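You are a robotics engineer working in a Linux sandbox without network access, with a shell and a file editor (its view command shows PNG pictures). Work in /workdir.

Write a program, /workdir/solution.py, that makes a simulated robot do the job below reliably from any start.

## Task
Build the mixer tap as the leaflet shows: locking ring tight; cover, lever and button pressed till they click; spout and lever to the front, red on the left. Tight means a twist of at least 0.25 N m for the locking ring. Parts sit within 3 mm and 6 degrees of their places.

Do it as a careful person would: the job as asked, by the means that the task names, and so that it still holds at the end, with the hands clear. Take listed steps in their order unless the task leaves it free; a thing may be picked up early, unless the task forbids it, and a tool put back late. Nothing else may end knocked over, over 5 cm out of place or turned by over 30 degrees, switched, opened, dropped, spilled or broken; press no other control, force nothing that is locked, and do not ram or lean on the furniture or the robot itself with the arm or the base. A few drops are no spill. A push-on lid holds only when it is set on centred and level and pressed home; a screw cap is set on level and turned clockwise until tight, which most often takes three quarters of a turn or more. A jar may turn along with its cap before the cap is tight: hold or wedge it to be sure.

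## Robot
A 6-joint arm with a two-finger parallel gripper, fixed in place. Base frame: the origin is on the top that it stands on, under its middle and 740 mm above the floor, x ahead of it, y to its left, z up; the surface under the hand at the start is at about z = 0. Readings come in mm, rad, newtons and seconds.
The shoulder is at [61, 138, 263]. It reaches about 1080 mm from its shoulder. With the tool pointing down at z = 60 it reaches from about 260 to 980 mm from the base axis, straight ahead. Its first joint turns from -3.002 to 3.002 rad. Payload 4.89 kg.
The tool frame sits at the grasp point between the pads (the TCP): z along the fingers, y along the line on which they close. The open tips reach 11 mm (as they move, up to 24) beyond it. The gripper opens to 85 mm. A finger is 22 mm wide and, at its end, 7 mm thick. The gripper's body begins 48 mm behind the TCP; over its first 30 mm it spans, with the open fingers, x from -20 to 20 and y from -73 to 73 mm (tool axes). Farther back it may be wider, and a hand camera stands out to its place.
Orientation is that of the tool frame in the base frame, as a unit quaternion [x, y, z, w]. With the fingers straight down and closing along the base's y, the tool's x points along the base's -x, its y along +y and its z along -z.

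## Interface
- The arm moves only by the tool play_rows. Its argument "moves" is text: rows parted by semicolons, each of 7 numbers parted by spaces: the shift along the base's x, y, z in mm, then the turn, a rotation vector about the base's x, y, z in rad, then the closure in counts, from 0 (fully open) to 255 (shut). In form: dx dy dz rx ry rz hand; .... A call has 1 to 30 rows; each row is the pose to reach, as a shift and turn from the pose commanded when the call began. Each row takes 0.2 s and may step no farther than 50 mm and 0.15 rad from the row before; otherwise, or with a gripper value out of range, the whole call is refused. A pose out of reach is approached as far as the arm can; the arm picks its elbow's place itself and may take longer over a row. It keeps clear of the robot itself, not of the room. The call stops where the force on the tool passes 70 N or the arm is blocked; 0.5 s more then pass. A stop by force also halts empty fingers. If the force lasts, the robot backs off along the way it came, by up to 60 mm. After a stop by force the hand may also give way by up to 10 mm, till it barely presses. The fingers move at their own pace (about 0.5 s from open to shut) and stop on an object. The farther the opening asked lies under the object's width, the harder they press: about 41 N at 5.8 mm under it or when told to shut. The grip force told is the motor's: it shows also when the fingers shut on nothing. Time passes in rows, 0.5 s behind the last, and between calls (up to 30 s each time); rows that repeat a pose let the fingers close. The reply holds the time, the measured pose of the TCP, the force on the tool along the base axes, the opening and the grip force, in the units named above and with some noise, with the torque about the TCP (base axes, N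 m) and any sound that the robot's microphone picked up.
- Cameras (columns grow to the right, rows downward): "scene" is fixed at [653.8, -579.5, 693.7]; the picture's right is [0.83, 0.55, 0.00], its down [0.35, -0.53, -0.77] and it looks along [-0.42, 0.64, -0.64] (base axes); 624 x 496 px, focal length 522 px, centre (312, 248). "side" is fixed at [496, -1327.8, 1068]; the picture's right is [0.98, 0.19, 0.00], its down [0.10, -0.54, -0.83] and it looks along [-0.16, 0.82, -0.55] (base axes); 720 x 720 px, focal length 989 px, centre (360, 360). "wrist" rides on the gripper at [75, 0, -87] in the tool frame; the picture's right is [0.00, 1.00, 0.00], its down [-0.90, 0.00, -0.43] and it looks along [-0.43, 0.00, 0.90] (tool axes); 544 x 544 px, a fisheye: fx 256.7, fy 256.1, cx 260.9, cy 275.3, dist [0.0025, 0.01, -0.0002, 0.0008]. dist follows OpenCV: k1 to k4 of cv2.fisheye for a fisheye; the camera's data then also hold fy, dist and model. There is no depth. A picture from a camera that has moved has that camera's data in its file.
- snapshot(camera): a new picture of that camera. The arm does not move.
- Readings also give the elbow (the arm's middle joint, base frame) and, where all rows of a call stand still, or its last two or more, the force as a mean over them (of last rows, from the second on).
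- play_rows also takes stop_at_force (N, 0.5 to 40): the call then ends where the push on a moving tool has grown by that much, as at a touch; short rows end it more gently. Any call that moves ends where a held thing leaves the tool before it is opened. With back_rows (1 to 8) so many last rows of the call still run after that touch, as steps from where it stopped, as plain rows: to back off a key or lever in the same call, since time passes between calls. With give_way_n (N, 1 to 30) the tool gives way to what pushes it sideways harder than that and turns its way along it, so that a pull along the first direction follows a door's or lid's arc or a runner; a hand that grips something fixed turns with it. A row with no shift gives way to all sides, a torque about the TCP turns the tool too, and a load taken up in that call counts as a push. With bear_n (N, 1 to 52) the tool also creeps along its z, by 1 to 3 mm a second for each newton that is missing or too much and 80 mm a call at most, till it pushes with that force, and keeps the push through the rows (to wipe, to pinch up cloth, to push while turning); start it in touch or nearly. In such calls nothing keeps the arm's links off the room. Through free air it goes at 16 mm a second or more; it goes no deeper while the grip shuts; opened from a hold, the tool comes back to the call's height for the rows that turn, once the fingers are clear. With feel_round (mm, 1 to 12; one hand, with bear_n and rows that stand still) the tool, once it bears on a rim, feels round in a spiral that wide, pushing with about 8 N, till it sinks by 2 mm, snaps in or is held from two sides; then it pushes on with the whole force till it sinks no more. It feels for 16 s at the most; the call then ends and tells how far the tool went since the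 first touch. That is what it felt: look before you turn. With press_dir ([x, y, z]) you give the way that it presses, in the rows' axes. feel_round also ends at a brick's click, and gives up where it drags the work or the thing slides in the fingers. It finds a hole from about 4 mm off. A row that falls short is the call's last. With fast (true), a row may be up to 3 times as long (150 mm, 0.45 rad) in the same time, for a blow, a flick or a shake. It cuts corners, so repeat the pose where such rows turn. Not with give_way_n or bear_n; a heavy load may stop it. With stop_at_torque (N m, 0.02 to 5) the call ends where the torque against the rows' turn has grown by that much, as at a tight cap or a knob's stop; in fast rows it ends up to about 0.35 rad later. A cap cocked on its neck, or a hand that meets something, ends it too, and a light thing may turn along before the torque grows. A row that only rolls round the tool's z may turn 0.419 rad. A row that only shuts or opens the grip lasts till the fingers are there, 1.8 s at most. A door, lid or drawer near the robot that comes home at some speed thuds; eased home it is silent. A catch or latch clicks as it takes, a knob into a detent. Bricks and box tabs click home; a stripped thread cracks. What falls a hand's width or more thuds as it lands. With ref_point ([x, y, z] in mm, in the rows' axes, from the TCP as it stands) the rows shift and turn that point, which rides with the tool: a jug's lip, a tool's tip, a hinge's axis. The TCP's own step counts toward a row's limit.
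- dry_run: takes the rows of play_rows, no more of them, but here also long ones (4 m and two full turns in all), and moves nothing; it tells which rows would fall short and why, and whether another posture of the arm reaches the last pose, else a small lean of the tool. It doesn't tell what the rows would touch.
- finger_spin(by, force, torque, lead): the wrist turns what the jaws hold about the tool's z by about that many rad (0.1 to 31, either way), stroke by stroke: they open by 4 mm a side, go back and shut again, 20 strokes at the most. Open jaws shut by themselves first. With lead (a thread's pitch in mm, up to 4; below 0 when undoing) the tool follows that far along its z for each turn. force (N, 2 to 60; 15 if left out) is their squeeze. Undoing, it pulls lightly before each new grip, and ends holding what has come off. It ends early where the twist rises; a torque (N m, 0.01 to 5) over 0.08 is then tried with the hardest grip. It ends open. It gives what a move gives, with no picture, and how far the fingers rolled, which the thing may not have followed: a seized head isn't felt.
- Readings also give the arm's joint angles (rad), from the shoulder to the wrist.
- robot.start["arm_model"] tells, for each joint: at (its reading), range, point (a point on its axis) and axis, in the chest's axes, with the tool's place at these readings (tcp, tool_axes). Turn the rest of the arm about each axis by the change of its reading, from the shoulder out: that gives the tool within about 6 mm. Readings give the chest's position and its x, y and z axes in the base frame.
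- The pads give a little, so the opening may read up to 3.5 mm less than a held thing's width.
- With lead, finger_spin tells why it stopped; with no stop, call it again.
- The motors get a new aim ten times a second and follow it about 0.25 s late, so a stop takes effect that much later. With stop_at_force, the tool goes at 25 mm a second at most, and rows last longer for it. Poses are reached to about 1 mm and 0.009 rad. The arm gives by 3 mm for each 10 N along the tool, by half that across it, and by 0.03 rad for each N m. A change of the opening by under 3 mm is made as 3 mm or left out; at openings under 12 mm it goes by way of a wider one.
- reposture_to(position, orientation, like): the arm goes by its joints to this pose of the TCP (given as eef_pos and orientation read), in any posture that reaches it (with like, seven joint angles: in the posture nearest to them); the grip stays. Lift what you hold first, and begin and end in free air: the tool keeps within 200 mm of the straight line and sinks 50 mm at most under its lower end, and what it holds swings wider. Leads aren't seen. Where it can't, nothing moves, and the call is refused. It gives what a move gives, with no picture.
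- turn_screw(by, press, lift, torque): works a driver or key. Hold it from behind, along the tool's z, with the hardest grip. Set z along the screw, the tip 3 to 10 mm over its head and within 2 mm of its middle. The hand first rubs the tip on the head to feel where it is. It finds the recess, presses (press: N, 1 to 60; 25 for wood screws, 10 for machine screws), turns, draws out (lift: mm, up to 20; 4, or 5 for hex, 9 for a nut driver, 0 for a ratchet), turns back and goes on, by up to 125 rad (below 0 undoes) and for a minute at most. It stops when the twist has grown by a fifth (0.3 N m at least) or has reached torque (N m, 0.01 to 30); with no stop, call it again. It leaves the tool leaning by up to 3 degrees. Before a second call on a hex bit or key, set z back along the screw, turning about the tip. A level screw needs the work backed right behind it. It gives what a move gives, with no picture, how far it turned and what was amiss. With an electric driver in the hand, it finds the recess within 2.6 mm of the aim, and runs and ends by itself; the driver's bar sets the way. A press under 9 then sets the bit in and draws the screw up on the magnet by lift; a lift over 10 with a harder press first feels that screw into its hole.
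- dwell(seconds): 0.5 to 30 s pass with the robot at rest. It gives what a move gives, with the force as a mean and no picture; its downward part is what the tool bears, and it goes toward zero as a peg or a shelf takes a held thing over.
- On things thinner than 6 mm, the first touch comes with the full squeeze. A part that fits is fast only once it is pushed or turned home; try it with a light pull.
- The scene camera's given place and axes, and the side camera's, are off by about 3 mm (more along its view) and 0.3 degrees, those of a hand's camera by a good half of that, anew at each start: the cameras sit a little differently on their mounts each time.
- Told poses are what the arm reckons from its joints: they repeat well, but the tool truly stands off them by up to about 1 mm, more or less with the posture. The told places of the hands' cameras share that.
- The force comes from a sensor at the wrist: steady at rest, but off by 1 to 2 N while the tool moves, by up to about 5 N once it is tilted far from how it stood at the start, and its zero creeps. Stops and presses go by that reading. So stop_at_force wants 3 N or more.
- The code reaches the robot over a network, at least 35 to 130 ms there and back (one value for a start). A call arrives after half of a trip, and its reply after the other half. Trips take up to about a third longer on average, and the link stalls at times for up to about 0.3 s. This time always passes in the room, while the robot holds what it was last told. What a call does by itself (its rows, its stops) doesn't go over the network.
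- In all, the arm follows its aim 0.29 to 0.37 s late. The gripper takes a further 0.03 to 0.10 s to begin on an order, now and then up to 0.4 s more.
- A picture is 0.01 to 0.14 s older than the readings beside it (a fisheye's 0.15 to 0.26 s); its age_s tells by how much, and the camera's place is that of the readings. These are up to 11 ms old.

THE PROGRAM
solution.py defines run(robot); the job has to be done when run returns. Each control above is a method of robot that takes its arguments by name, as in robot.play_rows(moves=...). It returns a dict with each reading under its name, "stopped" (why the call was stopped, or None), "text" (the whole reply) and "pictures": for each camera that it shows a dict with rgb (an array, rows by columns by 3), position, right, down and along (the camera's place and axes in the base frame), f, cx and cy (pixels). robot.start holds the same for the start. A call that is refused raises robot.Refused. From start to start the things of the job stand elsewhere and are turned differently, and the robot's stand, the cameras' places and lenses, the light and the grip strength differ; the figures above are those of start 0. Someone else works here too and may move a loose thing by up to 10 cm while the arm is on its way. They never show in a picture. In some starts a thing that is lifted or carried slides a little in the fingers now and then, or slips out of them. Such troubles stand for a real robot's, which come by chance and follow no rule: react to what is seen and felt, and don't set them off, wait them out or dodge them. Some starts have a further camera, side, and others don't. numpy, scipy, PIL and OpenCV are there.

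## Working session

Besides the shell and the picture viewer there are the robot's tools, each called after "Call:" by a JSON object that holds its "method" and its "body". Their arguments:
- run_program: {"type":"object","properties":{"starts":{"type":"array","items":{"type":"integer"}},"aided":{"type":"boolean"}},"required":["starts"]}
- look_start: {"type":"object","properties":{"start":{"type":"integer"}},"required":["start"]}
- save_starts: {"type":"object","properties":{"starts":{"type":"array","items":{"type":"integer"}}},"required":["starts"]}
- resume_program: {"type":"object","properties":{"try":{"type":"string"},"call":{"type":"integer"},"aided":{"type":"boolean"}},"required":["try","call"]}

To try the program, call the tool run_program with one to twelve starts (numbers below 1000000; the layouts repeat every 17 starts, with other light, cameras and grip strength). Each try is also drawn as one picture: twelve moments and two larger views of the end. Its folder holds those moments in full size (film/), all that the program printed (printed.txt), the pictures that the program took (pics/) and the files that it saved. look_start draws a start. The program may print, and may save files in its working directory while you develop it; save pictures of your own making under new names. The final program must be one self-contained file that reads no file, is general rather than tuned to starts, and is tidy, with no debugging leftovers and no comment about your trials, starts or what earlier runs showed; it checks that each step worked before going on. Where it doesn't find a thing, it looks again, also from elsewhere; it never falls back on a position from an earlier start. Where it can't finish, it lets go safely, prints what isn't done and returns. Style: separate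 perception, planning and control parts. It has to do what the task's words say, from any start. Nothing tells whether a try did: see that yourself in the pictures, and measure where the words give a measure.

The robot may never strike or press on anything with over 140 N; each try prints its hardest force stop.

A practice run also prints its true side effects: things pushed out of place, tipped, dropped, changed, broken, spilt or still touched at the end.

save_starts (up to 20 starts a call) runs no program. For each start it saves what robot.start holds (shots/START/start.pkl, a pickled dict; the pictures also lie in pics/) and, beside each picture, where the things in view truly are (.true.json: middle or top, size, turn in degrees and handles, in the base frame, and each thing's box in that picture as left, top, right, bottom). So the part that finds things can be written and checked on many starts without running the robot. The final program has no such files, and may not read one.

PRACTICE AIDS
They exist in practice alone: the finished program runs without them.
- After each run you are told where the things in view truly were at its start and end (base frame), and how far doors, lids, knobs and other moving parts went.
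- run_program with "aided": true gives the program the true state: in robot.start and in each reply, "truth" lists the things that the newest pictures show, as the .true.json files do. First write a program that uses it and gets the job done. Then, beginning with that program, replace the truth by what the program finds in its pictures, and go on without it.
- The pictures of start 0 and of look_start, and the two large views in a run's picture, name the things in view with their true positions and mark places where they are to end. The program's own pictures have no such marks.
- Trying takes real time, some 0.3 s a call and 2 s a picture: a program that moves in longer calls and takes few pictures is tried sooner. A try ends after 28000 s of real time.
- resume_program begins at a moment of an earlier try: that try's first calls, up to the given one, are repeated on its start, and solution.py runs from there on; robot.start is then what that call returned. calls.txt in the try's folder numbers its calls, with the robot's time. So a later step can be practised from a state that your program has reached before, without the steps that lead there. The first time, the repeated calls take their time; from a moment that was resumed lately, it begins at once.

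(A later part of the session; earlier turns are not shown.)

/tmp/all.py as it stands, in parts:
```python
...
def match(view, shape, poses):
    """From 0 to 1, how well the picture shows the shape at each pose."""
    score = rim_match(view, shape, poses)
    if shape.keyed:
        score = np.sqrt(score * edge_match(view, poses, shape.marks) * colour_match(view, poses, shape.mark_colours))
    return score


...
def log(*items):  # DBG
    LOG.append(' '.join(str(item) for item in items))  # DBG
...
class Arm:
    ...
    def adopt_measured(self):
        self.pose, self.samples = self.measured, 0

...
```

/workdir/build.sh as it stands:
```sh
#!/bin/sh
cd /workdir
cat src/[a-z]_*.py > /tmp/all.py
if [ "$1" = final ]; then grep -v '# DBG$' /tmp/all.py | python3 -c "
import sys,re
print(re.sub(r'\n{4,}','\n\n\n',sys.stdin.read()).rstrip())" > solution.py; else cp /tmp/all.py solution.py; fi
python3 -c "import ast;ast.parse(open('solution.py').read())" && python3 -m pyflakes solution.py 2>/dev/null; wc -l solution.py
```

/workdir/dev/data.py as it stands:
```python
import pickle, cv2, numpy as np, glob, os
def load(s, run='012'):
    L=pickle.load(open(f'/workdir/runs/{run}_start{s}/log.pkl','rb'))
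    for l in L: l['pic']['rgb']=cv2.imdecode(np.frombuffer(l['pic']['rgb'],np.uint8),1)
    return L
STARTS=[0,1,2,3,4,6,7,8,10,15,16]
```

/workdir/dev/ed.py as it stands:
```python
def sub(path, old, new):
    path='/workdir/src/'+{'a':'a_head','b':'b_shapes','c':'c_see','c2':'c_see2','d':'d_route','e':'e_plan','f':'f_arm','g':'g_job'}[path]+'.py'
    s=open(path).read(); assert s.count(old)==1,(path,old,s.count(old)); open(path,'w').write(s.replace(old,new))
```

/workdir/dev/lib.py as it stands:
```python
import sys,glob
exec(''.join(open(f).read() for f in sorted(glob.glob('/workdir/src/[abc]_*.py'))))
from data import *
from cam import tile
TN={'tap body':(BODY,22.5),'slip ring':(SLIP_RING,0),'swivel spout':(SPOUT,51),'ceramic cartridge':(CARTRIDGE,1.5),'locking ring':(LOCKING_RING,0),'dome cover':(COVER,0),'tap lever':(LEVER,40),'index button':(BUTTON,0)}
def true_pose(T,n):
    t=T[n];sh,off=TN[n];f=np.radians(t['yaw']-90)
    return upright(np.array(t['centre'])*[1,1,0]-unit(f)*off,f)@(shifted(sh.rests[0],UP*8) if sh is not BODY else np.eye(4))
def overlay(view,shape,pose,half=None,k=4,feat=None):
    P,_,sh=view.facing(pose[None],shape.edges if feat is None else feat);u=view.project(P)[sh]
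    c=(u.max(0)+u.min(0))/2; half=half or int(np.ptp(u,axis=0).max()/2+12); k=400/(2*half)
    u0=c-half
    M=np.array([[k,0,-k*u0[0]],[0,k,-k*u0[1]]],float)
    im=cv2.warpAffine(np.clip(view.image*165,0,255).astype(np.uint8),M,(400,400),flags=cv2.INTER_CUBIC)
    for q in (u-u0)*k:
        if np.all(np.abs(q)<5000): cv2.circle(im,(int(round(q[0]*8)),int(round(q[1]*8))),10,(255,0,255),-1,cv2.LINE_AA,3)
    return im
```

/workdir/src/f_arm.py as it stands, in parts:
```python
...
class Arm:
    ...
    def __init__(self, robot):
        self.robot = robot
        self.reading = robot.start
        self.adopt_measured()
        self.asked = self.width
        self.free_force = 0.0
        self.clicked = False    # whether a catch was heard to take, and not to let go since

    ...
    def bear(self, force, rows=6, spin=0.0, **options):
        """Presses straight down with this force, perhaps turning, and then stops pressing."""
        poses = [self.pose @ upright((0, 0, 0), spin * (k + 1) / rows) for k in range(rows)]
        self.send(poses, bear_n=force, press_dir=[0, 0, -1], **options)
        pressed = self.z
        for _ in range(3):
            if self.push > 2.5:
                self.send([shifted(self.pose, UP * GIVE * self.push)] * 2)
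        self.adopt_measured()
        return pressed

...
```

View /workdir/runs/064_start138/film.png

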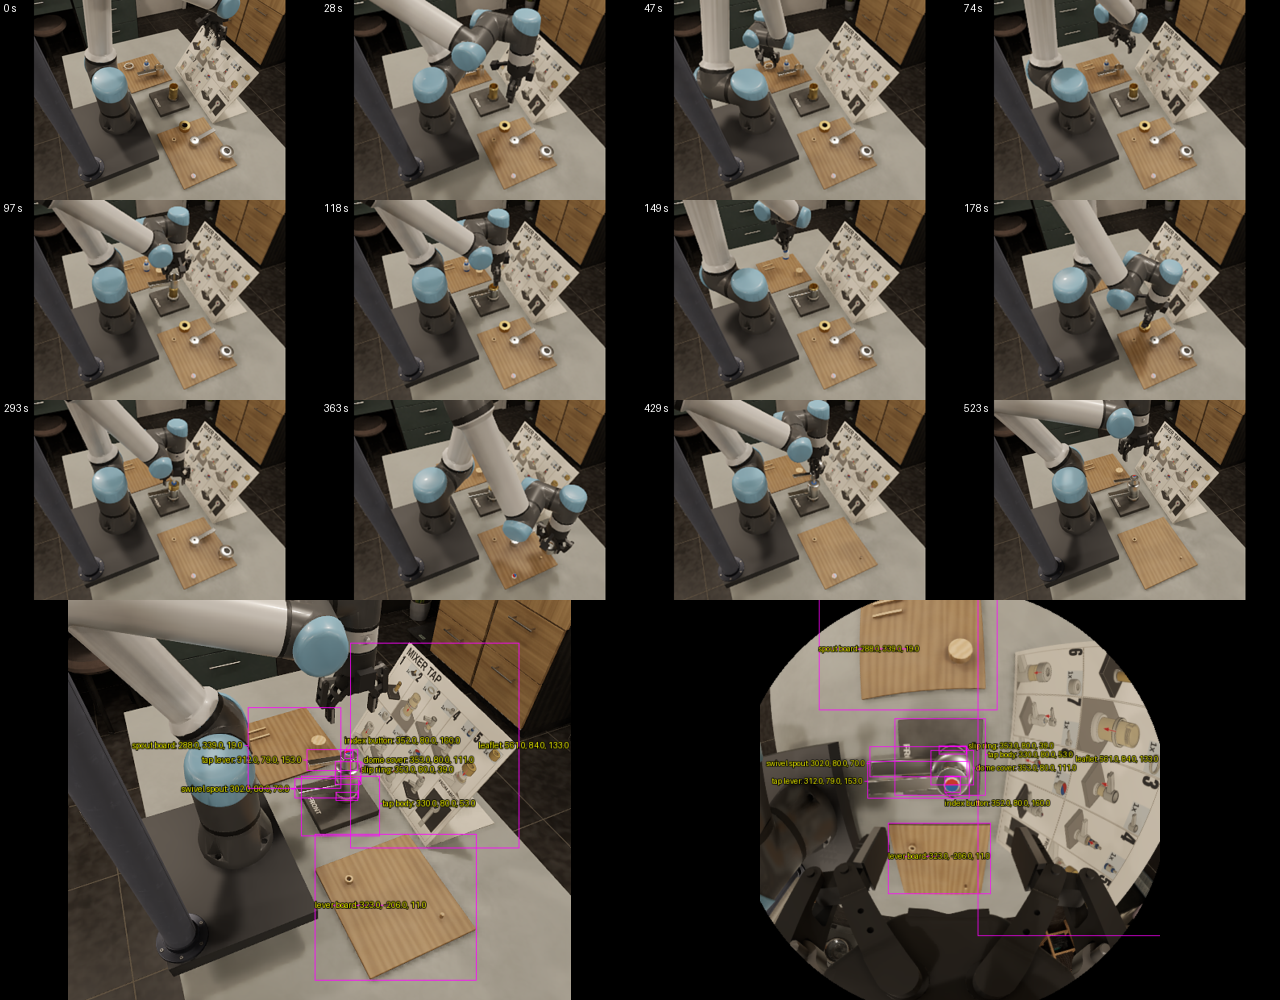

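```bash
cd /workdir; python3 - <<'EOF'
import glob,re,collections
rows=collections.defaultdict(list)
for run in ('047','049','053','059','060','061','064'):
  for f in sorted(glob.glob(f'runs/{run}_start*/log.txt')):
    L=[l for l in open(f) if not l.startswith('      ')]
    step=None
    for i,l in enumerate(L):
        if l.startswith('STEP'): step=l[5:].strip()
        if re.search('was not lifted|stopped on its way|slipped out',l):
            t=None
            for m in L[i+1:i+40]:
                g=re.match(r'   spot .* (\d\.\d\d) \[.*tilt (\S+)',m)
                if g and float(g[1])>0.35: t=g[2]
                if t and re.match('   (grip|stand up)',m): break
            rows[step].append((f.split('/')[1][9:],t))
for k,v in rows.items(): print(k,v)
EOF
ls exp; ls runs | awk -F_ '{print $1}' | uniq -c | tail -30 | tr '\n' ' '
```

```text
locking ring [('67', '1.7'), ('111', '0.7'), ('121', '0.5'), ('128', '164.7'), ('128', '169.9')]
lever [('67', '3.3'), ('74', '23.6'), ('89', '26.1'), ('89', '26.7'), ('99', '18.4'), ('131', '7.7'), ('131', '21.2'), ('136', '22.9')]
spout [('69', '29.4'), ('80', None)]
button [('77', '0.3'), ('91', '178.3'), ('91', '176.7'), ('137', '91.4'), ('139', '91.0')]
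slip ring [('86', '0.6')]
cartridge [('94', '0.2')]
drop.py
drop2.py
dry.py
e1.py
e2.py
e3.py
e4.py
flip.py
lost.py
lost2.py
lost3.py
lost4.py
mk.sh
res.py
swing.py
topple.py
topple2.py
twist.py
      1 035       1 036       1 037       1 038       1 039       1 040       1 041       1 042      12 043       6 044      12 045       1 046      12 047       1 048      12 049       1 050       1 051       1 052      12 053       1 054       1 055       1 056       1 057       1 058      12 059      12 060      12 061       1 062       1 063      12 064 
```

```bash
cd /workdir; ./build.sh final; awk 'length>120' solution.py | head; grep -n -i "dbg\|truth\|pickle\|open(\|log(\|record(\|start [0-9]\|trial\|earlier run\|todo" solution.py; python3 - <<'EOF'
import ast,re,collections
src=open('solution.py').read(); t=ast.parse(src)
names=collections.Counter(re.findall(r'[A-Za-z_]\w*',src))
defs=[n.name for n in ast.walk(t) if isinstance(n,(ast.FunctionDef,ast.ClassDef))]
defs+=[x.id for n in t.body if isinstance(n,ast.Assign) for tg in n.targets for x in ast.walk(tg) if isinstance(x,ast.Name)]
print('unused:',[d for d in defs if names[d]<2])
# unused locals / args
for f in ast.walk(t):
    if isinstance(f,ast.FunctionDef):
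        st={x.id for x in ast.walk(f) if isinstance(x,ast.Name) and isinstance(x.ctx,ast.Store)}|{a.arg for a in f.args.args}
        ld={x.id for x in ast.walk(f) if isinstance(x,ast.Name) and isinstance(x.ctx,ast.Load)}
        u=st-ld-{'_','self'}
        if u: print(f.name,u)
EOF
grep -n "= self.bear\|= arm.bear\|\.bear(" solution.py; grep -n "#" solution.py | cut -c1-150
```

```text
1926 solution.py
462:        trials = np.tile(turned.astype(np.float32), (len(shifts), 1, 1))
463:        trials[:, :3, 3] += shifts
465:        rough = edge_match(view, trials, showing[::len(showing) // 14 + 1])
467:        score = rim_match(view, shape, trials[likely])
469:        poses[better], scores[likely] = trials[better], np.maximum(score, scores[likely])
unused: ['run']
1678:                arm.bear(9, feel_round=5)
1719:                arm.bear(12, feel_round=reach)
1776:                arm.bear(45, rows=12)
1780:                arm.bear(12)
1796:            arm.bear(6, spin=1.5, stop_at_torque=0.4)
87:# ------------------------------------------------------------------ the shapes of the things
88:# A thing's own frame has its origin on its axis, at its underside; x points to its front.
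89:# A feature is a row of ten numbers: place, tangent, the side from which it shows (or zeros),
90:# and how far it lies beside that place as seen from the camera (for a cylinder's outline).
95:FALLEN = 43 * DEG  # the tilt from which a part counts as fallen over
151:    profile: list               # corners (radius, z) of the round part
157:    bar_tip: tuple = None       # x, half width, z
158:    focus: tuple = None         # the middle of what shows, if that isn't the top
159:    hole: np.ndarray = None     # the rim of the hole in its top, if nothing else tells its ends apart
160:    in_hand: "Shape" = None     # how it looks in the hand, if the fingers hide its top
161:    on_post: "Shape" = None     # how it looks on the tap, if the post hides much of it
162:    fallen: list = field(default_factory=list)  # how it looks on its side or upside down
231:    rests=[resting(1.3, 3), resting(10, 23), resting(46, 36)],  # round its peg, off it, on top of it
311:# ------------------------------------------------------------------ perception: pictures
411:# ------------------------------------------------------------------ perception: finding shapes
477:# ------------------------------------------------------------------ perception: exact poses
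742:# ------------------------------------------------------------------ planning: what is in the way
743:# Obstacles are upright columns, one row each: x, y, radius, height of the top.
838:# ------------------------------------------------------------------ planning: routes
935:# ------------------------------------------------------------------ planning: the steps and their grasps
939:OVER_BAR = np.array([90, 80, 100, -90, -80, -100]) * DEG  # one finger over the bar, so that it can't sag
947:    width: float        # the opening read when the part is held
948:    tips: float         # the fingertips' height above the part's underside
949:    grips: np.ndarray   # headings of the tool, from the part's front, at which it can be held
950:    entry: float        # the height at which it first meets the tap
951:    release: float      # the height at which it is let go
952:    seat: float         # the height at which it ends
953:    spread: float       # the opening at which the fingertips touch its top
954:    waist: tuple = ()   # where it is held when it has fallen over: x, z and the width there
1051:# ------------------------------------------------------------------ planning: standing a fallen part up
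1052:# The part is taken with the hand leant one way and set down with it leant the other way. What is
1053:# upside down gets onto its side in one go and onto its feet in the next. The spout tips forward onto
1054:# its bar, and the hand has to lean with it; so the bar is not left pointing at the robot.
1057:BAR_ROOTS = {SPOUT: (14, 41), LEVER: (16, 29)}  # the heights between which a bar is in a finger's way
1176:# ------------------------------------------------------------------ control: the arm
1178:GIVE = 0.3  # mm that the arm yields for each newton along the tool
1198:        self.clicked = False    # whether a catch was heard to take, and not to let go since
1330:# ------------------------------------------------------------------ control: the job
1336:SEARCH_LOOKS = [(250, SEEN), (190, FAINT)]  # the height, and the least score that is followed up
1337:CLOSE_LOOKS = [  # turns and setbacks to choose from; then the scores that settle it, against and for
1342:HOME = 2.5          # a part that stops within this height of its place is home
1344:TIGHT = 0.45        # N m
1346:TRIES = 12          # for each step
1352:        self.mount = np.eye(4)  # the correction of the hand camera's place
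1353:        self.body = None        # the tap body's pose
1355:        self.loose = {}         # by name, the latest sighting of each part that lies about
1357:        self.load = None        # the held part's sighting, in the tool's frame
1358:        self.source = None      # its sighting where it was picked up
1359:        self.taken_at = None    # the tool's pose there
1360:        self.lost_at = []       # where to look first for a part that has left the hand
1362:    # ---- getting about
1420:    # ---- finding the tap body
1472:        trust = 1 if moved > 2.5 else ramp(seen.score, SEEN, SURE)  # the load may hide much of the plate
1476:    # ---- finding the parts
1557:    # ---- taking a part
1639:        failed.append(self.arm.pose)  # counts as a failed grasp, so that the other kind gets its turn
1686:    # ---- putting it on the tap
1732:            # Where the part stands on the rim, its height is known, so the next picture tells the rest.
1740:    # ---- making it fast
1813:    # ---- looking the tap over
1880:    # ---- the steps in their order
1892:                elif step.shape is not SLIP_RING:  # the spout's height tells whether that is home
```

```bash
cd /workdir/dev; cat > /tmp/e.py <<'EOF'
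from ed import sub
sub('f','''        pressed = self.z
''','')
sub('f','''        self.adopt_measured()
        return pressed
''','''        self.adopt_measured()
''')
import re
p='/workdir/src/c_see.py'; s=open(p).read(); open(p,'w').write(re.sub(r'\btrials\b','spread',s))
EOF
python3 - < /tmp/e.py; cd ..; grep -n "spread" src/c_see.py; cat exp/flip.py exp/topple2.py; grep -l "spot cover .* tilt \(8\|9\|1[67]\)[0-9]\." runs/*/log.txt; grep -l "search cover" runs/*/log.txt | tr '\n' ' '
```

```text
155:        spread = np.tile(turned.astype(np.float32), (len(shifts), 1, 1))
156:        spread[:, :3, 3] += shifts
158:        rough = edge_match(view, spread, showing[::len(showing) // 14 + 1])
160:        score = rim_match(view, shape, spread[likely])
162:        poses[better], scores[likely] = spread[better], np.maximum(score, scores[likely])
def flip(job, step, place):
    arm, shape = job.arm, step.shape
    job.inspect(shape)
    pose = job.loose[shape.name].pose
    hand = hand_points(step.opening); obstacles = job.obstacles(without=shape.name)
    opts = []
    for yaw in ((np.pi/2, -np.pi/2) if shape.bar_tip else ANY_WAY):
        for lean in (1.1, -1.1):
            grip = tool_pose(UP * (46 if shape.bar_tip else 16), yaw, lean) @ pose_of(UP * (8 - tip_reach(step.width)))
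            if shape.bar_tip: grip = shifted(grip, UP * 6)
            tool = pose @ grip
            if lowest(tool, hand) < 9: continue
            for spin in ANY_WAY[::2]:
                put = tool_pose(place + UP * 112, spin, -np.sign(lean) * 1.75)
                opts.append((strain(tool, hand, obstacles) + strain(put, hand, obstacles) + abs(split_tool(put)[0] - split_tool(tool)[0]), tool, put))
    opts.sort(key=lambda o: o[0])
    for c, tool, put in opts[:150]:
        if arm.reaches(job.way_to(tool), route(tool, shifted(put, UP * 60), hand, job.airspace()), [put]): break
    else: raise Setback('no flip')
    log('FLIP', shape.name, 'cost %.0f' % c)
    arm.asked = step.opening
    job.go(shifted(tool, UP * 60)); arm.lower(tool[2, 3], 4, 4.0)
    job.close_on(shape, tool, step.width, 8, [])
    job.go(shifted(put, UP * 60)); arm.lower(put[2, 3], 4, 4.0)
    arm.set_opening(85)
    arm.rise(put[2, 3] + 100)
    job.lost_at, job.load = [place], None
    job.view_from(viewpoints(place, 250))

def work(job):
    job.survey()
    for k, place in ((1, (700, -240, 8)), (3, (400, -60, 0)), (4, (560, -60, 0))):
        try: flip(job, STEPS[k], np.array(place, float))
        except Setback as s: job.recover(s)
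    for place in ((700, -240, 8), (480, -60, 0)):
        v = job.view_from(viewpoints(np.array(place, float), 250)); record('survey', v, shape='x', place=place)
    for t in TRUTH.values():
        if t['name'] in ('swivel spout', 'locking ring', 'dome cover'):
            print(t)
            c = np.array(t['centre'])
            for turns, setbacks, _, _ in CLOSE_LOOKS[:3]:
                v = job.view_from(viewpoints(c, c[2] + 110, turns, setbacks))
                if v: record('spot', v, shape=t['name'], pose=pose_of(c))

def topple(job, step, target, place):
    """turn the part so that its tilt becomes target and put it down at place"""
    arm, shape = job.arm, step.shape
    job.inspect(shape)
    pose = job.loose[shape.name].pose
    if target == 180 and pose[:3, 2] @ PLANNED[-1][:3, 2] < 0: pose = job.loose[shape.name].pose = spun(job.loose[shape.name].shape, pose, [np.pi])[0]
    x, z, width = step.waist
    hand = hand_points(width + 18); opts = []
    obstacles = job.obstacles(without=shape.name)
    if shape.bar_tip:
        grips = [(pose @ grip_on(step, yaw, lean), pose[:3, 0] * s) for yaw in (np.pi/2, -np.pi/2) for lean in (0.5, -0.5) for s in (1, -1)]
        width = step.width
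    else:
        ax = np.cross(pose[:3, 2], UP)
        axes = [unit(a) for a in ANY_WAY[::2]] if tilt_of(pose) < 0.3 else [-ax / np.linalg.norm(ax)]
        grips = [(t, a) for a in axes for c, t in waist_grips(step, pose, a) if c - 12 * (np.pi - tilt_of(t)) < -9]
    for tool, a in grips:
        turned = nudge(np.r_[0, 0, 0, a * (target * DEG - tilt_of(pose))], shape.middle(pose)) @ pose
        turned = shifted(turned, (place - shape.middle(turned)) * [1, 1, 0] + UP * (place[2] + 2 - lowest(turned, hull(shape))))
        put = turned @ np.linalg.inv(pose) @ tool
        if lowest(put, hand) < place[2] + 1 or lowest(put, hand[-6:]) < place[2] + 8: continue
        c = strain(tool, hand, obstacles)
        for p in spun(shape, turned, ANY_WAY[::3]):
            put = p @ np.linalg.inv(pose) @ tool
            opts.append((c + strain(put, hand, obstacles) + 10 * (np.pi - tilt_of(put)) ** 2, tool, put))
    opts.sort(key=lambda o: o[0])
    for c, tool, put in opts[:60]:
        if arm.reaches(job.way_to(tool), route(tool, put, hand, job.airspace())): break
    else: raise Setback('no topple')
    log('TOPPLE', shape.name, target, 'cost %.0f' % c)
    arm.asked = min(width + 14, 85)
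    job.go(shifted(tool, UP * 60)); arm.lower(tool[2, 3], 4, 4.0)
    job.close_on(shape, tool, width, 8, [])
    job.go(shifted(put, UP * 25)); arm.lower(put[2, 3] - 10, 3, 2.0)
    arm.set_opening(min(width + 14, 85))
    arm.follow([arm.pose @ pose_of(-UP * 60)], 5.0)
    job.lost_at, job.load = [place], None; PLANNED.append(put @ np.linalg.inv(tool) @ pose)
    job.back_out()
    arm.asked = 85
    for turns, setbacks, h in (((0,1,-1), (75,), 250), ((1,-1), (0, 150), 250), ((0,1,-1), (75,), 110), ((0.8,-0.8), (5,), 110), ((-1.5,1.5), (145,), 110)):
        v = job.view_from(viewpoints(place, h, turns, setbacks))
        if v: record('data', v, shape=shape.name, target=target, pose=put @ np.linalg.inv(tool) @ pose)

def right(job, step):
    for _ in range(6):
        job.inspect(step.shape)
        if not job.loose[step.shape.name].fallen: return print(step.shape.name, 'stands')
        job.stand_up(step, FAILED)

def work(job):
    job.survey()
    job.lost_at=[np.array([373., 289, 8])]
    job.carry_out(STEPS[1])
    for k, targets in PLAN:
        step = STEPS[k]
        try:
            place = job.loose[step.shape.name].middle * [1, 1, 0] + UP * 8
            for target in targets: topple(job, step, target, place)
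            right(job, step)
        except (Setback, GiveUp) as e:
            print(step.shape.name, e); job.let_go()
PLAN = [(3, [90, 180]), (4, [90, 180])]
FAILED=[]
PLANNED=[]
runs/021_start33/log.txt
runs/026_start33/log.txt
runs/030_start33/log.txt
runs/061_start126/log.txt
runs/023_start35/log.txt runs/026_start33/log.txt runs/030_start33/log.txt runs/053_start91/log.txt runs/060_start114/log.txt runs/061_start126/log.txt runs/064_start143/log.txt 
```

```bash
cd /workdir; ./build.sh final; cp solution.py /tmp/final_a.py
```

```text
1924 solution.py
```

Call:
{"method": "run_program", "body": {"starts": [144,145,146,147,148,149,150,151,152,153,154,155]}}

```text
start 144: the program ran to its end; ended at 460 s after 271 calls; force stops 0; side effects: none; picture: runs/065_start144/film.png
truly, at the start (base frame, mm): slip ring middle [832.0, -216.0, 19.0], turned 167.0 degrees; swivel spout middle [692.0, -269.0, 35.0], turned 167.0 degrees; ceramic cartridge middle [845.0, -301.0, 44.0], turned 88.0 degrees; locking ring middle [148.0, -252.0, 21.0], turned -10.0 degrees; dome cover middle [236.0, -256.0, 23.0], turned 20.0 degrees; tap lever middle [118.0, -347.0, 30.0], turned 97.0 degrees; index button middle [210.0, -323.0, 16.0], turned -116.0 degrees; tap body middle [480.0, -330.0, 53.0], turned -180.0 degrees
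truly, at the end (base frame, mm): slip ring middle [479.0, -353.0, 39.0], turned 107.0 degrees; swivel spout middle [480.0, -302.0, 70.0], turned 179.0 degrees; ceramic cartridge middle [480.0, -351.0, 111.0], turned 180.0 degrees; locking ring middle [480.0, -353.0, 108.0], turned -39.0 degrees; dome cover middle [480.0, -353.0, 111.0], turned 14.0 degrees; tap lever middle [480.0, -312.0, 153.0], turned 180.0 degrees; index button middle [480.0, -352.0, 160.0], turned 180.0 degrees; tap body middle [480.0, -330.0, 53.0], turned 180.0 degrees; leaflet middle [449.0, -536.0, 133.0], turned -177.0 degrees; spout board middle [756.0, -260.0, 19.0], turned 167.0 degrees; lever board middle [198.0, -284.0, 11.0], turned -176.0 degrees
The tap is built.

start 145: the program ran to its end; ended at 442 s after 252 calls; force stops 0; side effects: none; picture: runs/065_start145/film.png
truly, at the start (base frame, mm): slip ring middle [231.0, 856.0, 19.0], turned -104.0 degrees; swivel spout middle [281.0, 714.0, 35.0], turned -104.0 degrees; ceramic cartridge middle [227.0, 793.0, 44.0], turned -13.0 degrees; locking ring middle [389.0, 302.0, 21.0], turned 99.0 degrees; dome cover middle [397.0, 90.0, 23.0], turned 17.0 degrees; tap lever middle [316.0, 103.0, 30.0], turned -2.0 degrees; index button middle [405.0, 180.0, 16.0], turned 143.0 degrees; lever board middle [309.0, 200.0, 11.0], turned -92.0 degrees; leaflet middle [554.0, 481.0, 133.0], turned -89.0 degrees; tap body middle [331.0, 480.0, 53.0], turned -90.0 degrees
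truly, at the end (base frame, mm): slip ring middle [354.0, 478.0, 39.0], turned 169.0 degrees; swivel spout middle [302.0, 480.0, 70.0], turned -91.0 degrees; ceramic cartridge middle [352.0, 479.0, 111.0], turned -90.0 degrees; locking ring middle [353.0, 479.0, 108.0], turned 61.0 degrees; dome cover middle [353.0, 479.0, 111.0], turned 27.0 degrees; tap lever middle [313.0, 479.0, 153.0], turned -90.0 degrees; index button middle [353.0, 479.0, 160.0], turned -89.0 degrees; tap body middle [331.0, 479.0, 53.0], turned -90.0 degrees; leaflet middle [554.0, 481.0, 133.0], turned -89.0 degrees; lever board middle [309.0, 200.0, 11.0], turned -92.0 degrees; spout board middle [274.0, 778.0, 19.0], turned -104.0 degrees
The tap is built.

start 146: the program ran to its end; ended at 515 s after 270 calls; force stops 0; side effects: none; picture: runs/065_start146/film.png
truly, at the start (base frame, mm): slip ring middle [240.0, 418.0, 19.0], turned -104.0 degrees; swivel spout middle [291.0, 277.0, 35.0], turned -104.0 degrees; ceramic cartridge middle [357.0, 343.0, 44.0], turned 136.0 degrees; locking ring middle [322.0, -113.0, 21.0], turned 3.0 degrees; dome cover middle [407.0, -217.0, 23.0], turned 0.0 degrees; tap lever middle [379.0, -324.0, 30.0], turned 58.0 degrees; index button middle [321.0, -234.0, 16.0], turned 152.0 degrees; leaflet middle [551.0, 83.0, 133.0], turned -90.0 degrees; spout board middle [283.0, 341.0, 19.0], turned -104.0 degrees; tap body middle [331.0, 80.0, 53.0], turned -90.0 degrees
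truly, at the end (base frame, mm): slip ring middle [354.0, 80.0, 39.0], turned -149.0 degrees; swivel spout middle [302.0, 81.0, 70.0], turned -91.0 degrees; ceramic cartridge middle [352.0, 80.0, 111.0], turned -91.0 degrees; locking ring middle [353.0, 80.0, 108.0], turned 31.0 degrees; dome cover middle [353.0, 80.0, 111.0], turned -11.0 degrees; tap lever middle [314.0, 80.0, 153.0], turned -91.0 degrees; index button middle [354.0, 80.0, 160.0], turned -90.0 degrees; tap body middle [331.0, 80.0, 53.0], turned -90.0 degrees; leaflet middle [551.0, 83.0, 133.0], turned -90.0 degrees; spout board middle [282.0, 341.0, 19.0], turned -104.0 degrees; lever board middle [299.0, -200.0, 11.0], turned -93.0 degrees
Trying again: the fingers met something beside the lever.
The tap is built.

start 147: the program ran to its end; ended at 573 s after 305 calls; force stops 0; side effects: none; picture: runs/065_start147/film.png
truly, at the start (base frame, mm): slip ring middle [235.0, 315.0, 19.0], turned -84.0 degrees; swivel spout middle [330.0, 200.0, 35.0], turned -84.0 degrees; ceramic cartridge middle [305.0, 276.0, 44.0], turned -133.0 degrees; locking ring middle [381.0, -287.0, 21.0], turned 25.0 degrees; dome cover middle [285.0, -306.0, 23.0], turned 64.0 degrees; tap lever middle [345.0, -390.0, 30.0], turned -87.0 degrees; index button middle [235.0, -387.0, 16.0], turned -119.0 degrees; lever board middle [311.0, -312.0, 11.0], turned -87.0 degrees; leaflet middle [558.0, -24.0, 133.0], turned -91.0 degrees
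truly, at the end (base frame, mm): slip ring middle [353.0, -20.0, 39.0], turned -92.0 degrees; swivel spout middle [302.0, -18.0, 70.0], turned -92.0 degrees; ceramic cartridge middle [352.0, -19.0, 111.0], turned -90.0 degrees; locking ring middle [353.0, -19.0, 108.0], turned 35.0 degrees; dome cover middle [353.0, -19.0, 111.0], turned 126.0 degrees; tap lever middle [313.0, -20.0, 153.0], turned -89.0 degrees; index button middle [353.0, -19.0, 160.0], turned -90.0 degrees; tap body middle [330.0, -19.0, 53.0], turned -90.0 degrees; leaflet middle [558.0, -24.0, 133.0], turned -91.0 degrees; spout board middle [301.0, 257.0, 19.0], turned -84.0 degrees; lever board middle [311.0, -312.0, 11.0], turned -87.0 degrees
Trying again: the lever was not lifted.
Trying again: the arm was stopped on its way.
The tap is built.

start 148: the program ran to its end; ended at 484 s after 260 calls; force stops 0; side effects: none; picture: runs/065_start148/film.png
truly, at the start (base frame, mm): slip ring middle [245.0, 264.0, 19.0], turned -96.0 degrees; swivel spout middle [316.0, 131.0, 35.0], turned -95.0 degrees; ceramic cartridge middle [363.0, 209.0, 44.0], turned -21.0 degrees; locking ring middle [291.0, -370.0, 21.0], turned -15.0 degrees; dome cover middle [231.0, -510.0, 23.0], turned 98.0 degrees; tap lever middle [350.0, -485.0, 30.0], turned -90.0 degrees; index button middle [387.0, -427.0, 16.0], turned 160.0 degrees; leaflet middle [552.0, -120.0, 133.0], turned -90.0 degrees; tap body middle [330.0, -120.0, 53.0], turned -90.0 degrees; lever board middle [320.0, -405.0, 11.0], turned -90.0 degrees
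truly, at the end (base frame, mm): slip ring middle [354.0, -120.0, 39.0], turned -133.0 degrees; swivel spout middle [302.0, -119.0, 70.0], turned -91.0 degrees; ceramic cartridge middle [352.0, -120.0, 111.0], turned -90.0 degrees; locking ring middle [353.0, -119.0, 108.0], turned 30.0 degrees; dome cover middle [353.0, -119.0, 111.0], turned -150.0 degrees; tap lever middle [314.0, -119.0, 153.0], turned -91.0 degrees; index button middle [354.0, -120.0, 160.0], turned -90.0 degrees; tap body middle [331.0, -119.0, 53.0], turned -90.0 degrees; leaflet middle [552.0, -120.0, 133.0], turned -90.0 degrees; lever board middle [320.0, -405.0, 11.0], turned -90.0 degrees; spout board middle [299.0, 193.0, 19.0], turned -96.0 degrees
The tap is built.

start 149: the program ran to its end; ended at 486 s after 259 calls; force stops 0; side effects: none; picture: runs/065_start149/film.png
truly, at the start (base frame, mm): slip ring middle [-6.0, 321.0, 19.0], turned -49.0 degrees; swivel spout middle [138.0, 280.0, 35.0], turned -49.0 degrees; ceramic cartridge middle [89.0, 441.0, 44.0], turned 136.0 degrees; locking ring middle [496.0, 10.0, 21.0], turned 53.0 degrees; dome cover middle [470.0, -131.0, 23.0], turned -173.0 degrees; tap lever middle [562.0, -103.0, 30.0], turned -133.0 degrees; index button middle [412.0, -67.0, 16.0], turned -89.0 degrees; leaflet middle [522.0, 250.0, 133.0], turned -39.0 degrees; tap body middle [319.0, 149.0, 53.0], turned -45.0 degrees; lever board middle [486.0, -97.0, 11.0], turned -38.0 degrees
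truly, at the end (base frame, mm): slip ring middle [334.0, 165.0, 39.0], turned -88.0 degrees; swivel spout middle [298.0, 130.0, 70.0], turned -46.0 degrees; ceramic cartridge middle [333.0, 164.0, 111.0], turned -45.0 degrees; locking ring middle [334.0, 165.0, 108.0], turned 91.0 degrees; dome cover middle [334.0, 165.0, 111.0], turned -128.0 degrees; tap lever middle [306.0, 137.0, 153.0], turned -45.0 degrees; index button middle [334.0, 165.0, 160.0], turned -44.0 degrees; tap body middle [318.0, 149.0, 53.0], turned -45.0 degrees; leaflet middle [522.0, 250.0, 133.0], turned -39.0 degrees; spout board middle [82.0, 310.0, 19.0], turned -49.0 degrees; lever board middle [486.0, -97.0, 11.0], turned -38.0 degrees
The tap is built.

start 150: the program ran to its end; ended at 434 s after 258 calls; force stops 0; side effects: none; picture: runs/065_start150/film.png
truly, at the start (base frame, mm): slip ring middle [779.0, -245.0, 19.0], turned -179.0 degrees; swivel spout middle [656.0, -330.0, 35.0], turned -179.0 degrees; ceramic cartridge middle [720.0, -320.0, 44.0], turned -84.0 degrees; locking ring middle [275.0, -398.0, 21.0], turned 123.0 degrees; dome cover middle [260.0, -239.0, 23.0], turned -18.0 degrees; tap lever middle [148.0, -393.0, 30.0], turned -37.0 degrees; index button middle [287.0, -311.0, 16.0], turned -69.0 degrees; leaflet middle [480.0, -552.0, 133.0], turned -180.0 degrees; lever board middle [188.0, -316.0, 11.0], turned -180.0 degrees; tap body middle [480.0, -330.0, 53.0], turned -180.0 degrees
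truly, at the end (base frame, mm): slip ring middle [480.0, -354.0, 39.0], turned 90.0 degrees; swivel spout middle [481.0, -302.0, 70.0], turned 178.0 degrees; ceramic cartridge middle [479.0, -352.0, 111.0], turned 180.0 degrees; locking ring middle [480.0, -353.0, 108.0], turned 110.0 degrees; dome cover middle [480.0, -353.0, 111.0], turned -27.0 degrees; tap lever middle [479.0, -314.0, 153.0], turned -179.0 degrees; index button middle [479.0, -354.0, 160.0], turned -180.0 degrees; tap body middle [480.0, -331.0, 53.0], turned 180.0 degrees; leaflet middle [480.0, -552.0, 133.0], turned -180.0 degrees; spout board middle [715.0, -306.0, 19.0], turned -179.0 degrees; lever board middle [188.0, -316.0, 11.0], turned -180.0 degrees
The tap is built.

start 151: the program ran to its end; ended at 609 s after 389 calls; force stops 0; side effects: none; picture: runs/065_start151/film.png
truly, at the start (base frame, mm): slip ring middle [253.0, 525.0, 19.0], turned -89.0 degrees; swivel spout middle [339.0, 402.0, 35.0], turned -88.0 degrees; ceramic cartridge middle [291.0, 463.0, 44.0], turned 71.0 degrees; locking ring middle [236.0, -90.0, 21.0], turned -143.0 degrees; dome cover middle [364.0, -104.0, 23.0], turned -178.0 degrees; tap lever middle [373.0, -197.0, 30.0], turned 98.0 degrees; index button middle [429.0, -93.0, 16.0], turned -135.0 degrees; leaflet middle [558.0, 187.0, 133.0], turned -92.0 degrees; tap body middle [331.0, 180.0, 53.0], turned -90.0 degrees
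truly, at the end (base frame, mm): slip ring middle [353.0, 179.0, 39.0], turned 148.0 degrees; swivel spout middle [302.0, 181.0, 70.0], turned -91.0 degrees; ceramic cartridge middle [351.0, 180.0, 111.0], turned -90.0 degrees; locking ring middle [353.0, 180.0, 108.0], turned -99.0 degrees; dome cover middle [353.0, 180.0, 111.0], turned -135.0 degrees; tap lever middle [313.0, 180.0, 153.0], turned -89.0 degrees; index button middle [353.0, 180.0, 160.0], turned -89.0 degrees; tap body middle [330.0, 180.0, 53.0], turned -90.0 degrees; leaflet middle [558.0, 187.0, 133.0], turned -92.0 degrees; spout board middle [314.0, 461.0, 19.0], turned -89.0 degrees; lever board middle [320.0, -105.0, 11.0], turned -90.0 degrees
Trying again: the fingers did not close on the button.
The tap is built.

start 152: the program ran to its end; ended at 478 s after 301 calls; force stops 0; side effects: none; picture: runs/065_start152/film.png
truly, at the start (base frame, mm): slip ring middle [226.0, 396.0, 19.0], turned -83.0 degrees; swivel spout middle [322.0, 282.0, 35.0], turned -83.0 degrees; ceramic cartridge middle [372.0, 405.0, 44.0], turned 92.0 degrees; locking ring middle [234.0, -193.0, 21.0], turned 112.0 degrees; dome cover middle [234.0, -311.0, 23.0], turned 151.0 degrees; tap lever middle [372.0, -240.0, 30.0], turned 111.0 degrees; index button middle [319.0, -108.0, 16.0], turned -101.0 degrees; leaflet middle [551.0, 64.0, 133.0], turned -91.0 degrees; tap body middle [331.0, 80.0, 53.0], turned -90.0 degrees; spout board middle [293.0, 339.0, 19.0], turned -83.0 degrees
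truly, at the end (base frame, mm): slip ring middle [352.0, 79.0, 39.0], turned -138.0 degrees; swivel spout middle [301.0, 82.0, 70.0], turned -93.0 degrees; ceramic cartridge middle [350.0, 79.0, 111.0], turned -92.0 degrees; locking ring middle [352.0, 79.0, 108.0], turned 154.0 degrees; dome cover middle [352.0, 79.0, 111.0], turned -134.0 degrees; tap lever middle [312.0, 81.0, 153.0], turned -92.0 degrees; index button middle [352.0, 79.0, 160.0], turned -94.0 degrees; tap body middle [329.0, 80.0, 53.0], turned -92.0 degrees; leaflet middle [551.0, 64.0, 133.0], turned -91.0 degrees; spout board middle [292.0, 339.0, 19.0], turned -83.0 degrees; lever board middle [314.0, -210.0, 11.0], turned -90.0 degrees
The tap is built.

start 153: the program ran to its end; ended at 460 s after 250 calls; force stops 0; side effects: none; picture: runs/065_start153/film.png
truly, at the start (base frame, mm): slip ring middle [-10.0, 345.0, 19.0], turned -57.0 degrees; swivel spout middle [127.0, 284.0, 35.0], turned -57.0 degrees; ceramic cartridge middle [121.0, 391.0, 44.0], turned -152.0 degrees; locking ring middle [457.0, 8.0, 21.0], turned -79.0 degrees; dome cover middle [387.0, -81.0, 23.0], turned -77.0 degrees; tap lever middle [584.0, -108.0, 30.0], turned 29.0 degrees; index button middle [526.0, -187.0, 16.0], turned 54.0 degrees; leaflet middle [417.0, 368.0, 133.0], turned -46.0 degrees; tap body middle [319.0, 149.0, 53.0], turned -45.0 degrees; lever board middle [513.0, -60.0, 11.0], turned -45.0 degrees
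truly, at the end (base frame, mm): slip ring middle [335.0, 165.0, 39.0], turned -96.0 degrees; swivel spout middle [298.0, 130.0, 70.0], turned -46.0 degrees; ceramic cartridge middle [334.0, 164.0, 111.0], turned -45.0 degrees; locking ring middle [334.0, 165.0, 108.0], turned -32.0 degrees; dome cover middle [334.0, 165.0, 111.0], turned 7.0 degrees; tap lever middle [307.0, 137.0, 153.0], turned -44.0 degrees; index button middle [335.0, 166.0, 160.0], turned -44.0 degrees; tap body middle [318.0, 149.0, 53.0], turned -45.0 degrees; leaflet middle [417.0, 368.0, 133.0], turned -46.0 degrees; lever board middle [513.0, -60.0, 11.0], turned -45.0 degrees; spout board middle [75.0, 322.0, 19.0], turned -58.0 degrees
The tap is built.

start 154: the program ran to its end; ended at 462 s after 278 calls; force stops 0; side effects: none; picture: runs/065_start154/film.png
truly, at the start (base frame, mm): slip ring middle [214.0, 236.0, 19.0], turned -79.0 degrees; swivel spout middle [318.0, 128.0, 35.0], turned -79.0 degrees; ceramic cartridge middle [383.0, 235.0, 44.0], turned -178.0 degrees; locking ring middle [211.0, -307.0, 21.0], turned 67.0 degrees; dome cover middle [242.0, -429.0, 23.0], turned -97.0 degrees; tap lever middle [366.0, -468.0, 30.0], turned -54.0 degrees; index button middle [241.0, -507.0, 16.0], turned -102.0 degrees; leaflet middle [561.0, -82.0, 133.0], turned -90.0 degrees; tap body middle [331.0, -120.0, 53.0], turned -90.0 degrees
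truly, at the end (base frame, mm): slip ring middle [354.0, -120.0, 39.0], turned -113.0 degrees; swivel spout middle [302.0, -120.0, 70.0], turned -91.0 degrees; ceramic cartridge middle [351.0, -120.0, 111.0], turned -90.0 degrees; locking ring middle [353.0, -120.0, 108.0], turned 130.0 degrees; dome cover middle [353.0, -120.0, 111.0], turned -6.0 degrees; tap lever middle [313.0, -120.0, 153.0], turned -90.0 degrees; index button middle [353.0, -120.0, 160.0], turned -93.0 degrees; tap body middle [330.0, -120.0, 53.0], turned -90.0 degrees; leaflet middle [561.0, -82.0, 133.0], turned -90.0 degrees; spout board middle [285.0, 183.0, 19.0], turned -79.0 degrees; lever board middle [303.0, -425.0, 11.0], turned -97.0 degrees
The tap is built.

start 155: the program ran to its end; ended at 563 s after 312 calls; force stops 0; side effects: none; picture: runs/065_start155/film.png
truly, at the start (base frame, mm): slip ring middle [227.0, 401.0, 19.0], turned -88.0 degrees; swivel spout middle [315.0, 280.0, 35.0], turned -88.0 degrees; ceramic cartridge middle [313.0, 342.0, 44.0], turned -160.0 degrees; locking ring middle [326.0, -96.0, 21.0], turned 51.0 degrees; dome cover middle [422.0, -276.0, 23.0], turned -34.0 degrees; tap lever middle [368.0, -178.0, 30.0], turned 93.0 degrees; index button middle [253.0, -308.0, 16.0], turned -6.0 degrees; leaflet middle [561.0, 84.0, 133.0], turned -91.0 degrees; tap body middle [331.0, 80.0, 53.0], turned -90.0 degrees; spout board middle [289.0, 339.0, 19.0], turned -88.0 degrees
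truly, at the end (base frame, mm): slip ring middle [353.0, 79.0, 39.0], turned -130.0 degrees; swivel spout middle [302.0, 81.0, 70.0], turned -92.0 degrees; ceramic cartridge middle [352.0, 79.0, 111.0], turned -90.0 degrees; locking ring middle [353.0, 79.0, 108.0], turned 75.0 degrees; dome cover middle [353.0, 79.0, 111.0], turned -52.0 degrees; tap lever middle [313.0, 80.0, 153.0], turned -91.0 degrees; index button middle [353.0, 79.0, 160.0], turned -91.0 degrees; tap body middle [330.0, 80.0, 53.0], turned -91.0 degrees; leaflet middle [561.0, 84.0, 133.0], turned -91.0 degrees; spout board middle [289.0, 339.0, 19.0], turned -88.0 degrees; lever board middle [321.0, -206.0, 11.0], turned -90.0 degrees
Trying again: the fingers did not close on the cover.
The tap is built.
```

```bash
cd /workdir; grep -l "did not close on the cover" runs/*/printed.txt; for s in 047_start70 049_start70 053_start87 059_start104 061_start121 064_start138; do [ -f runs/$s/log.txt ] && echo $s $(sed -n '/STEP cover/,/STEP lever/p' runs/$s/log.txt | grep "grip yaw\|settled" | cut -c1-60); done; cd dev; python3 - <<'EOF'
from lib import *
from PIL import Image
L=load(138,'064')
S=[r for r in L if r['tag'] in('above','spot') and r['shape']=='cover']
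ims=[np.asarray(r['pic']['rgb']) for r in S]
print([r['tag'] for r in S])
Image.fromarray(np.hstack([ims[2],ims[5]])).save('/tmp/a.png')
EOF
```

```text
runs/014_start19/printed.txt
runs/016_start19/printed.txt
runs/026_start33/printed.txt
runs/053_start87/printed.txt
runs/059_start104/printed.txt
runs/061_start121/printed.txt
runs/064_start138/printed.txt
runs/065_start155/printed.txt
047_start70 grip yaw 105 lean 0 room 19.7 settled 0.78 [0.0 0.0 0.2 | 0.8 0.4 -0.0] grip yaw -165 lean 0 room 14.2 settled 0.82 [-0.6 0.1 1.4 | 1.1 0.0 -0.0]
053_start87 grip yaw 90 lean 0 room 21.0 settled 0.82 [-0.1 0.1 0.5 | 0.4 0.5 -0.0] grip yaw -165 lean 0 room 16.0 settled 0.81 [-0.5 -0.1 1.7 | -0.2 -0.4 -0.0]
059_start104 grip yaw 90 lean 0 room 22.0 settled 0.77 [-0.2 0.2 0.8 | 0.2 0.2 -0.0] grip yaw -165 lean 0 room 19.8 settled 0.79 [-0.2 -0.1 0.7 | 0.5 -0.7 0.0]
061_start121 grip yaw 90 lean 0 room 21.5 settled 0.81 [-0.1 0.1 0.7 | 0.1 -0.2 -0.0] grip yaw -150 lean 0 room 20.5 settled 0.81 [-0.4 -0.1 1.2 | 0.1 -0.5 -0.0]
064_start138 grip yaw 90 lean 0 room 21.8 settled 0.81 [0.0 0.1 0.4 | 0.6 0.8 -0.0] grip yaw -165 lean 0 room 17.5 settled 0.83 [-0.0 -0.0 0.1 | 0.6 -0.5 -0.0]
['spot', 'spot', 'above', 'spot', 'spot', 'above']
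```

View /tmp/a.png

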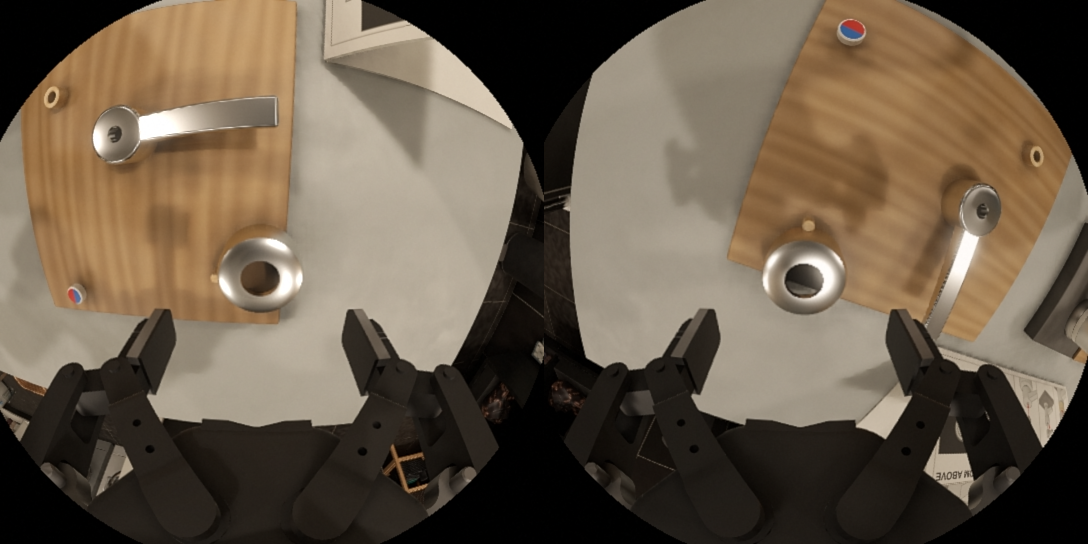

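View /workdir/runs/065_start151/film.png

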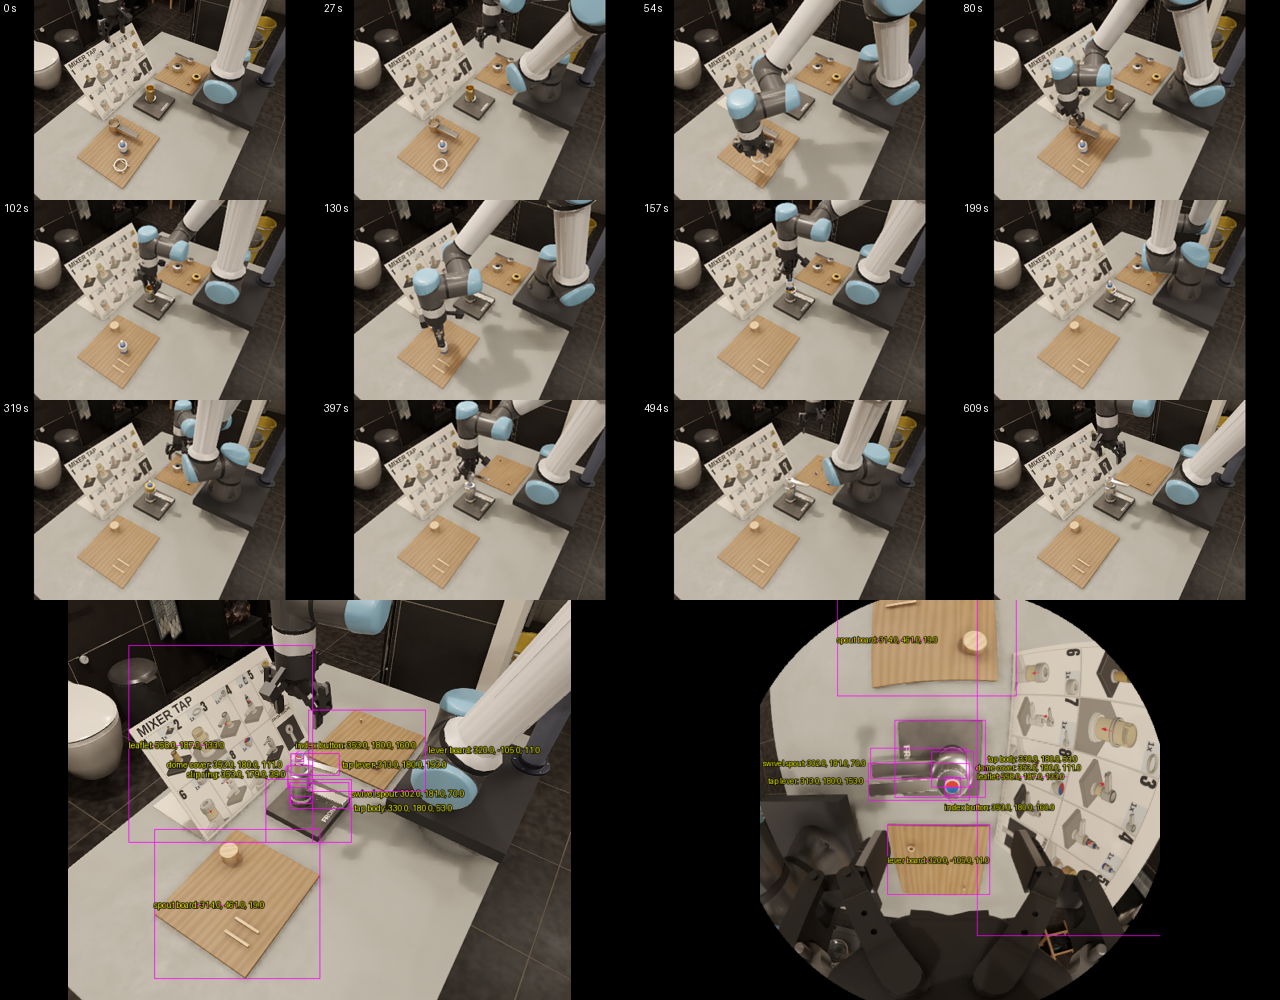

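```bash
cd /workdir; for s in 146 147 151 155; do echo == $s; cat runs/065_start$s/printed.txt; done; ls runs/065_start151; ls runs/065_start151/pics | wc -l; grep -c . runs/065_start151/calls.txt; grep -h "did not close\|met something" runs/0{47,49,53,59,60,61,64,65}_start*/printed.txt | sort | uniq -c; grep -l "did not close on the button\|beside the lever" runs/0{47,49,53,59,60,61,64,65}_start*/printed.txt
```

```text
== 146
Trying again: the fingers met something beside the lever.
The tap is built.
== 147
Trying again: the lever was not lifted.
Trying again: the arm was stopped on its way.
The tap is built.
== 151
Trying again: the fingers did not close on the button.
The tap is built.
== 155
Trying again: the fingers did not close on the cover.
The tap is built.
calls.txt
film
film.png
pics
printed.txt
solution.py
120
389
      2 Trying again: the fingers did not close on the button.
      5 Trying again: the fingers did not close on the cover.
     14 Trying again: the fingers met something beside the button.
      2 Trying again: the fingers met something beside the cover.
      3 Trying again: the fingers met something beside the lever.
      1 Trying again: the fingers met something beside the locking ring.
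      3 Trying again: the fingers met something beside the spout.
runs/060_start112/printed.txt
runs/061_start129/printed.txt
runs/061_start131/printed.txt
runs/065_start146/printed.txt
runs/065_start151/printed.txt
```

```bash
cd /workdir; python3 - <<'EOF'
import glob
from PIL import Image, ImageDraw
def sheet(rows,out):
    W=200; im=Image.new('RGB',(W*8,W*len(rows)))
    for j,fs in enumerate(rows):
        for i,f in enumerate(fs):
            a=Image.open(f).crop((110,60,430,380)).resize((W,W)); ImageDraw.Draw(a).text((3,3),f.split('/')[1][-3:]+' '+f.split('/')[-1][:3],fill='yellow'); im.paste(a,(i*W,j*W))
    im.save(out)
P=lambda s: sorted(glob.glob(f'runs/065_start{s}/pics/*wrist.png'))
a,b,c=P(151),P(146),P(147)
print(len(a),len(b),len(c))
sheet([a[-24:-16],a[-16:-8],b[-15:-7],c[-24:-16],c[-16:-8]],'/tmp/a.png')
EOF
```

```text
58 45 53
```

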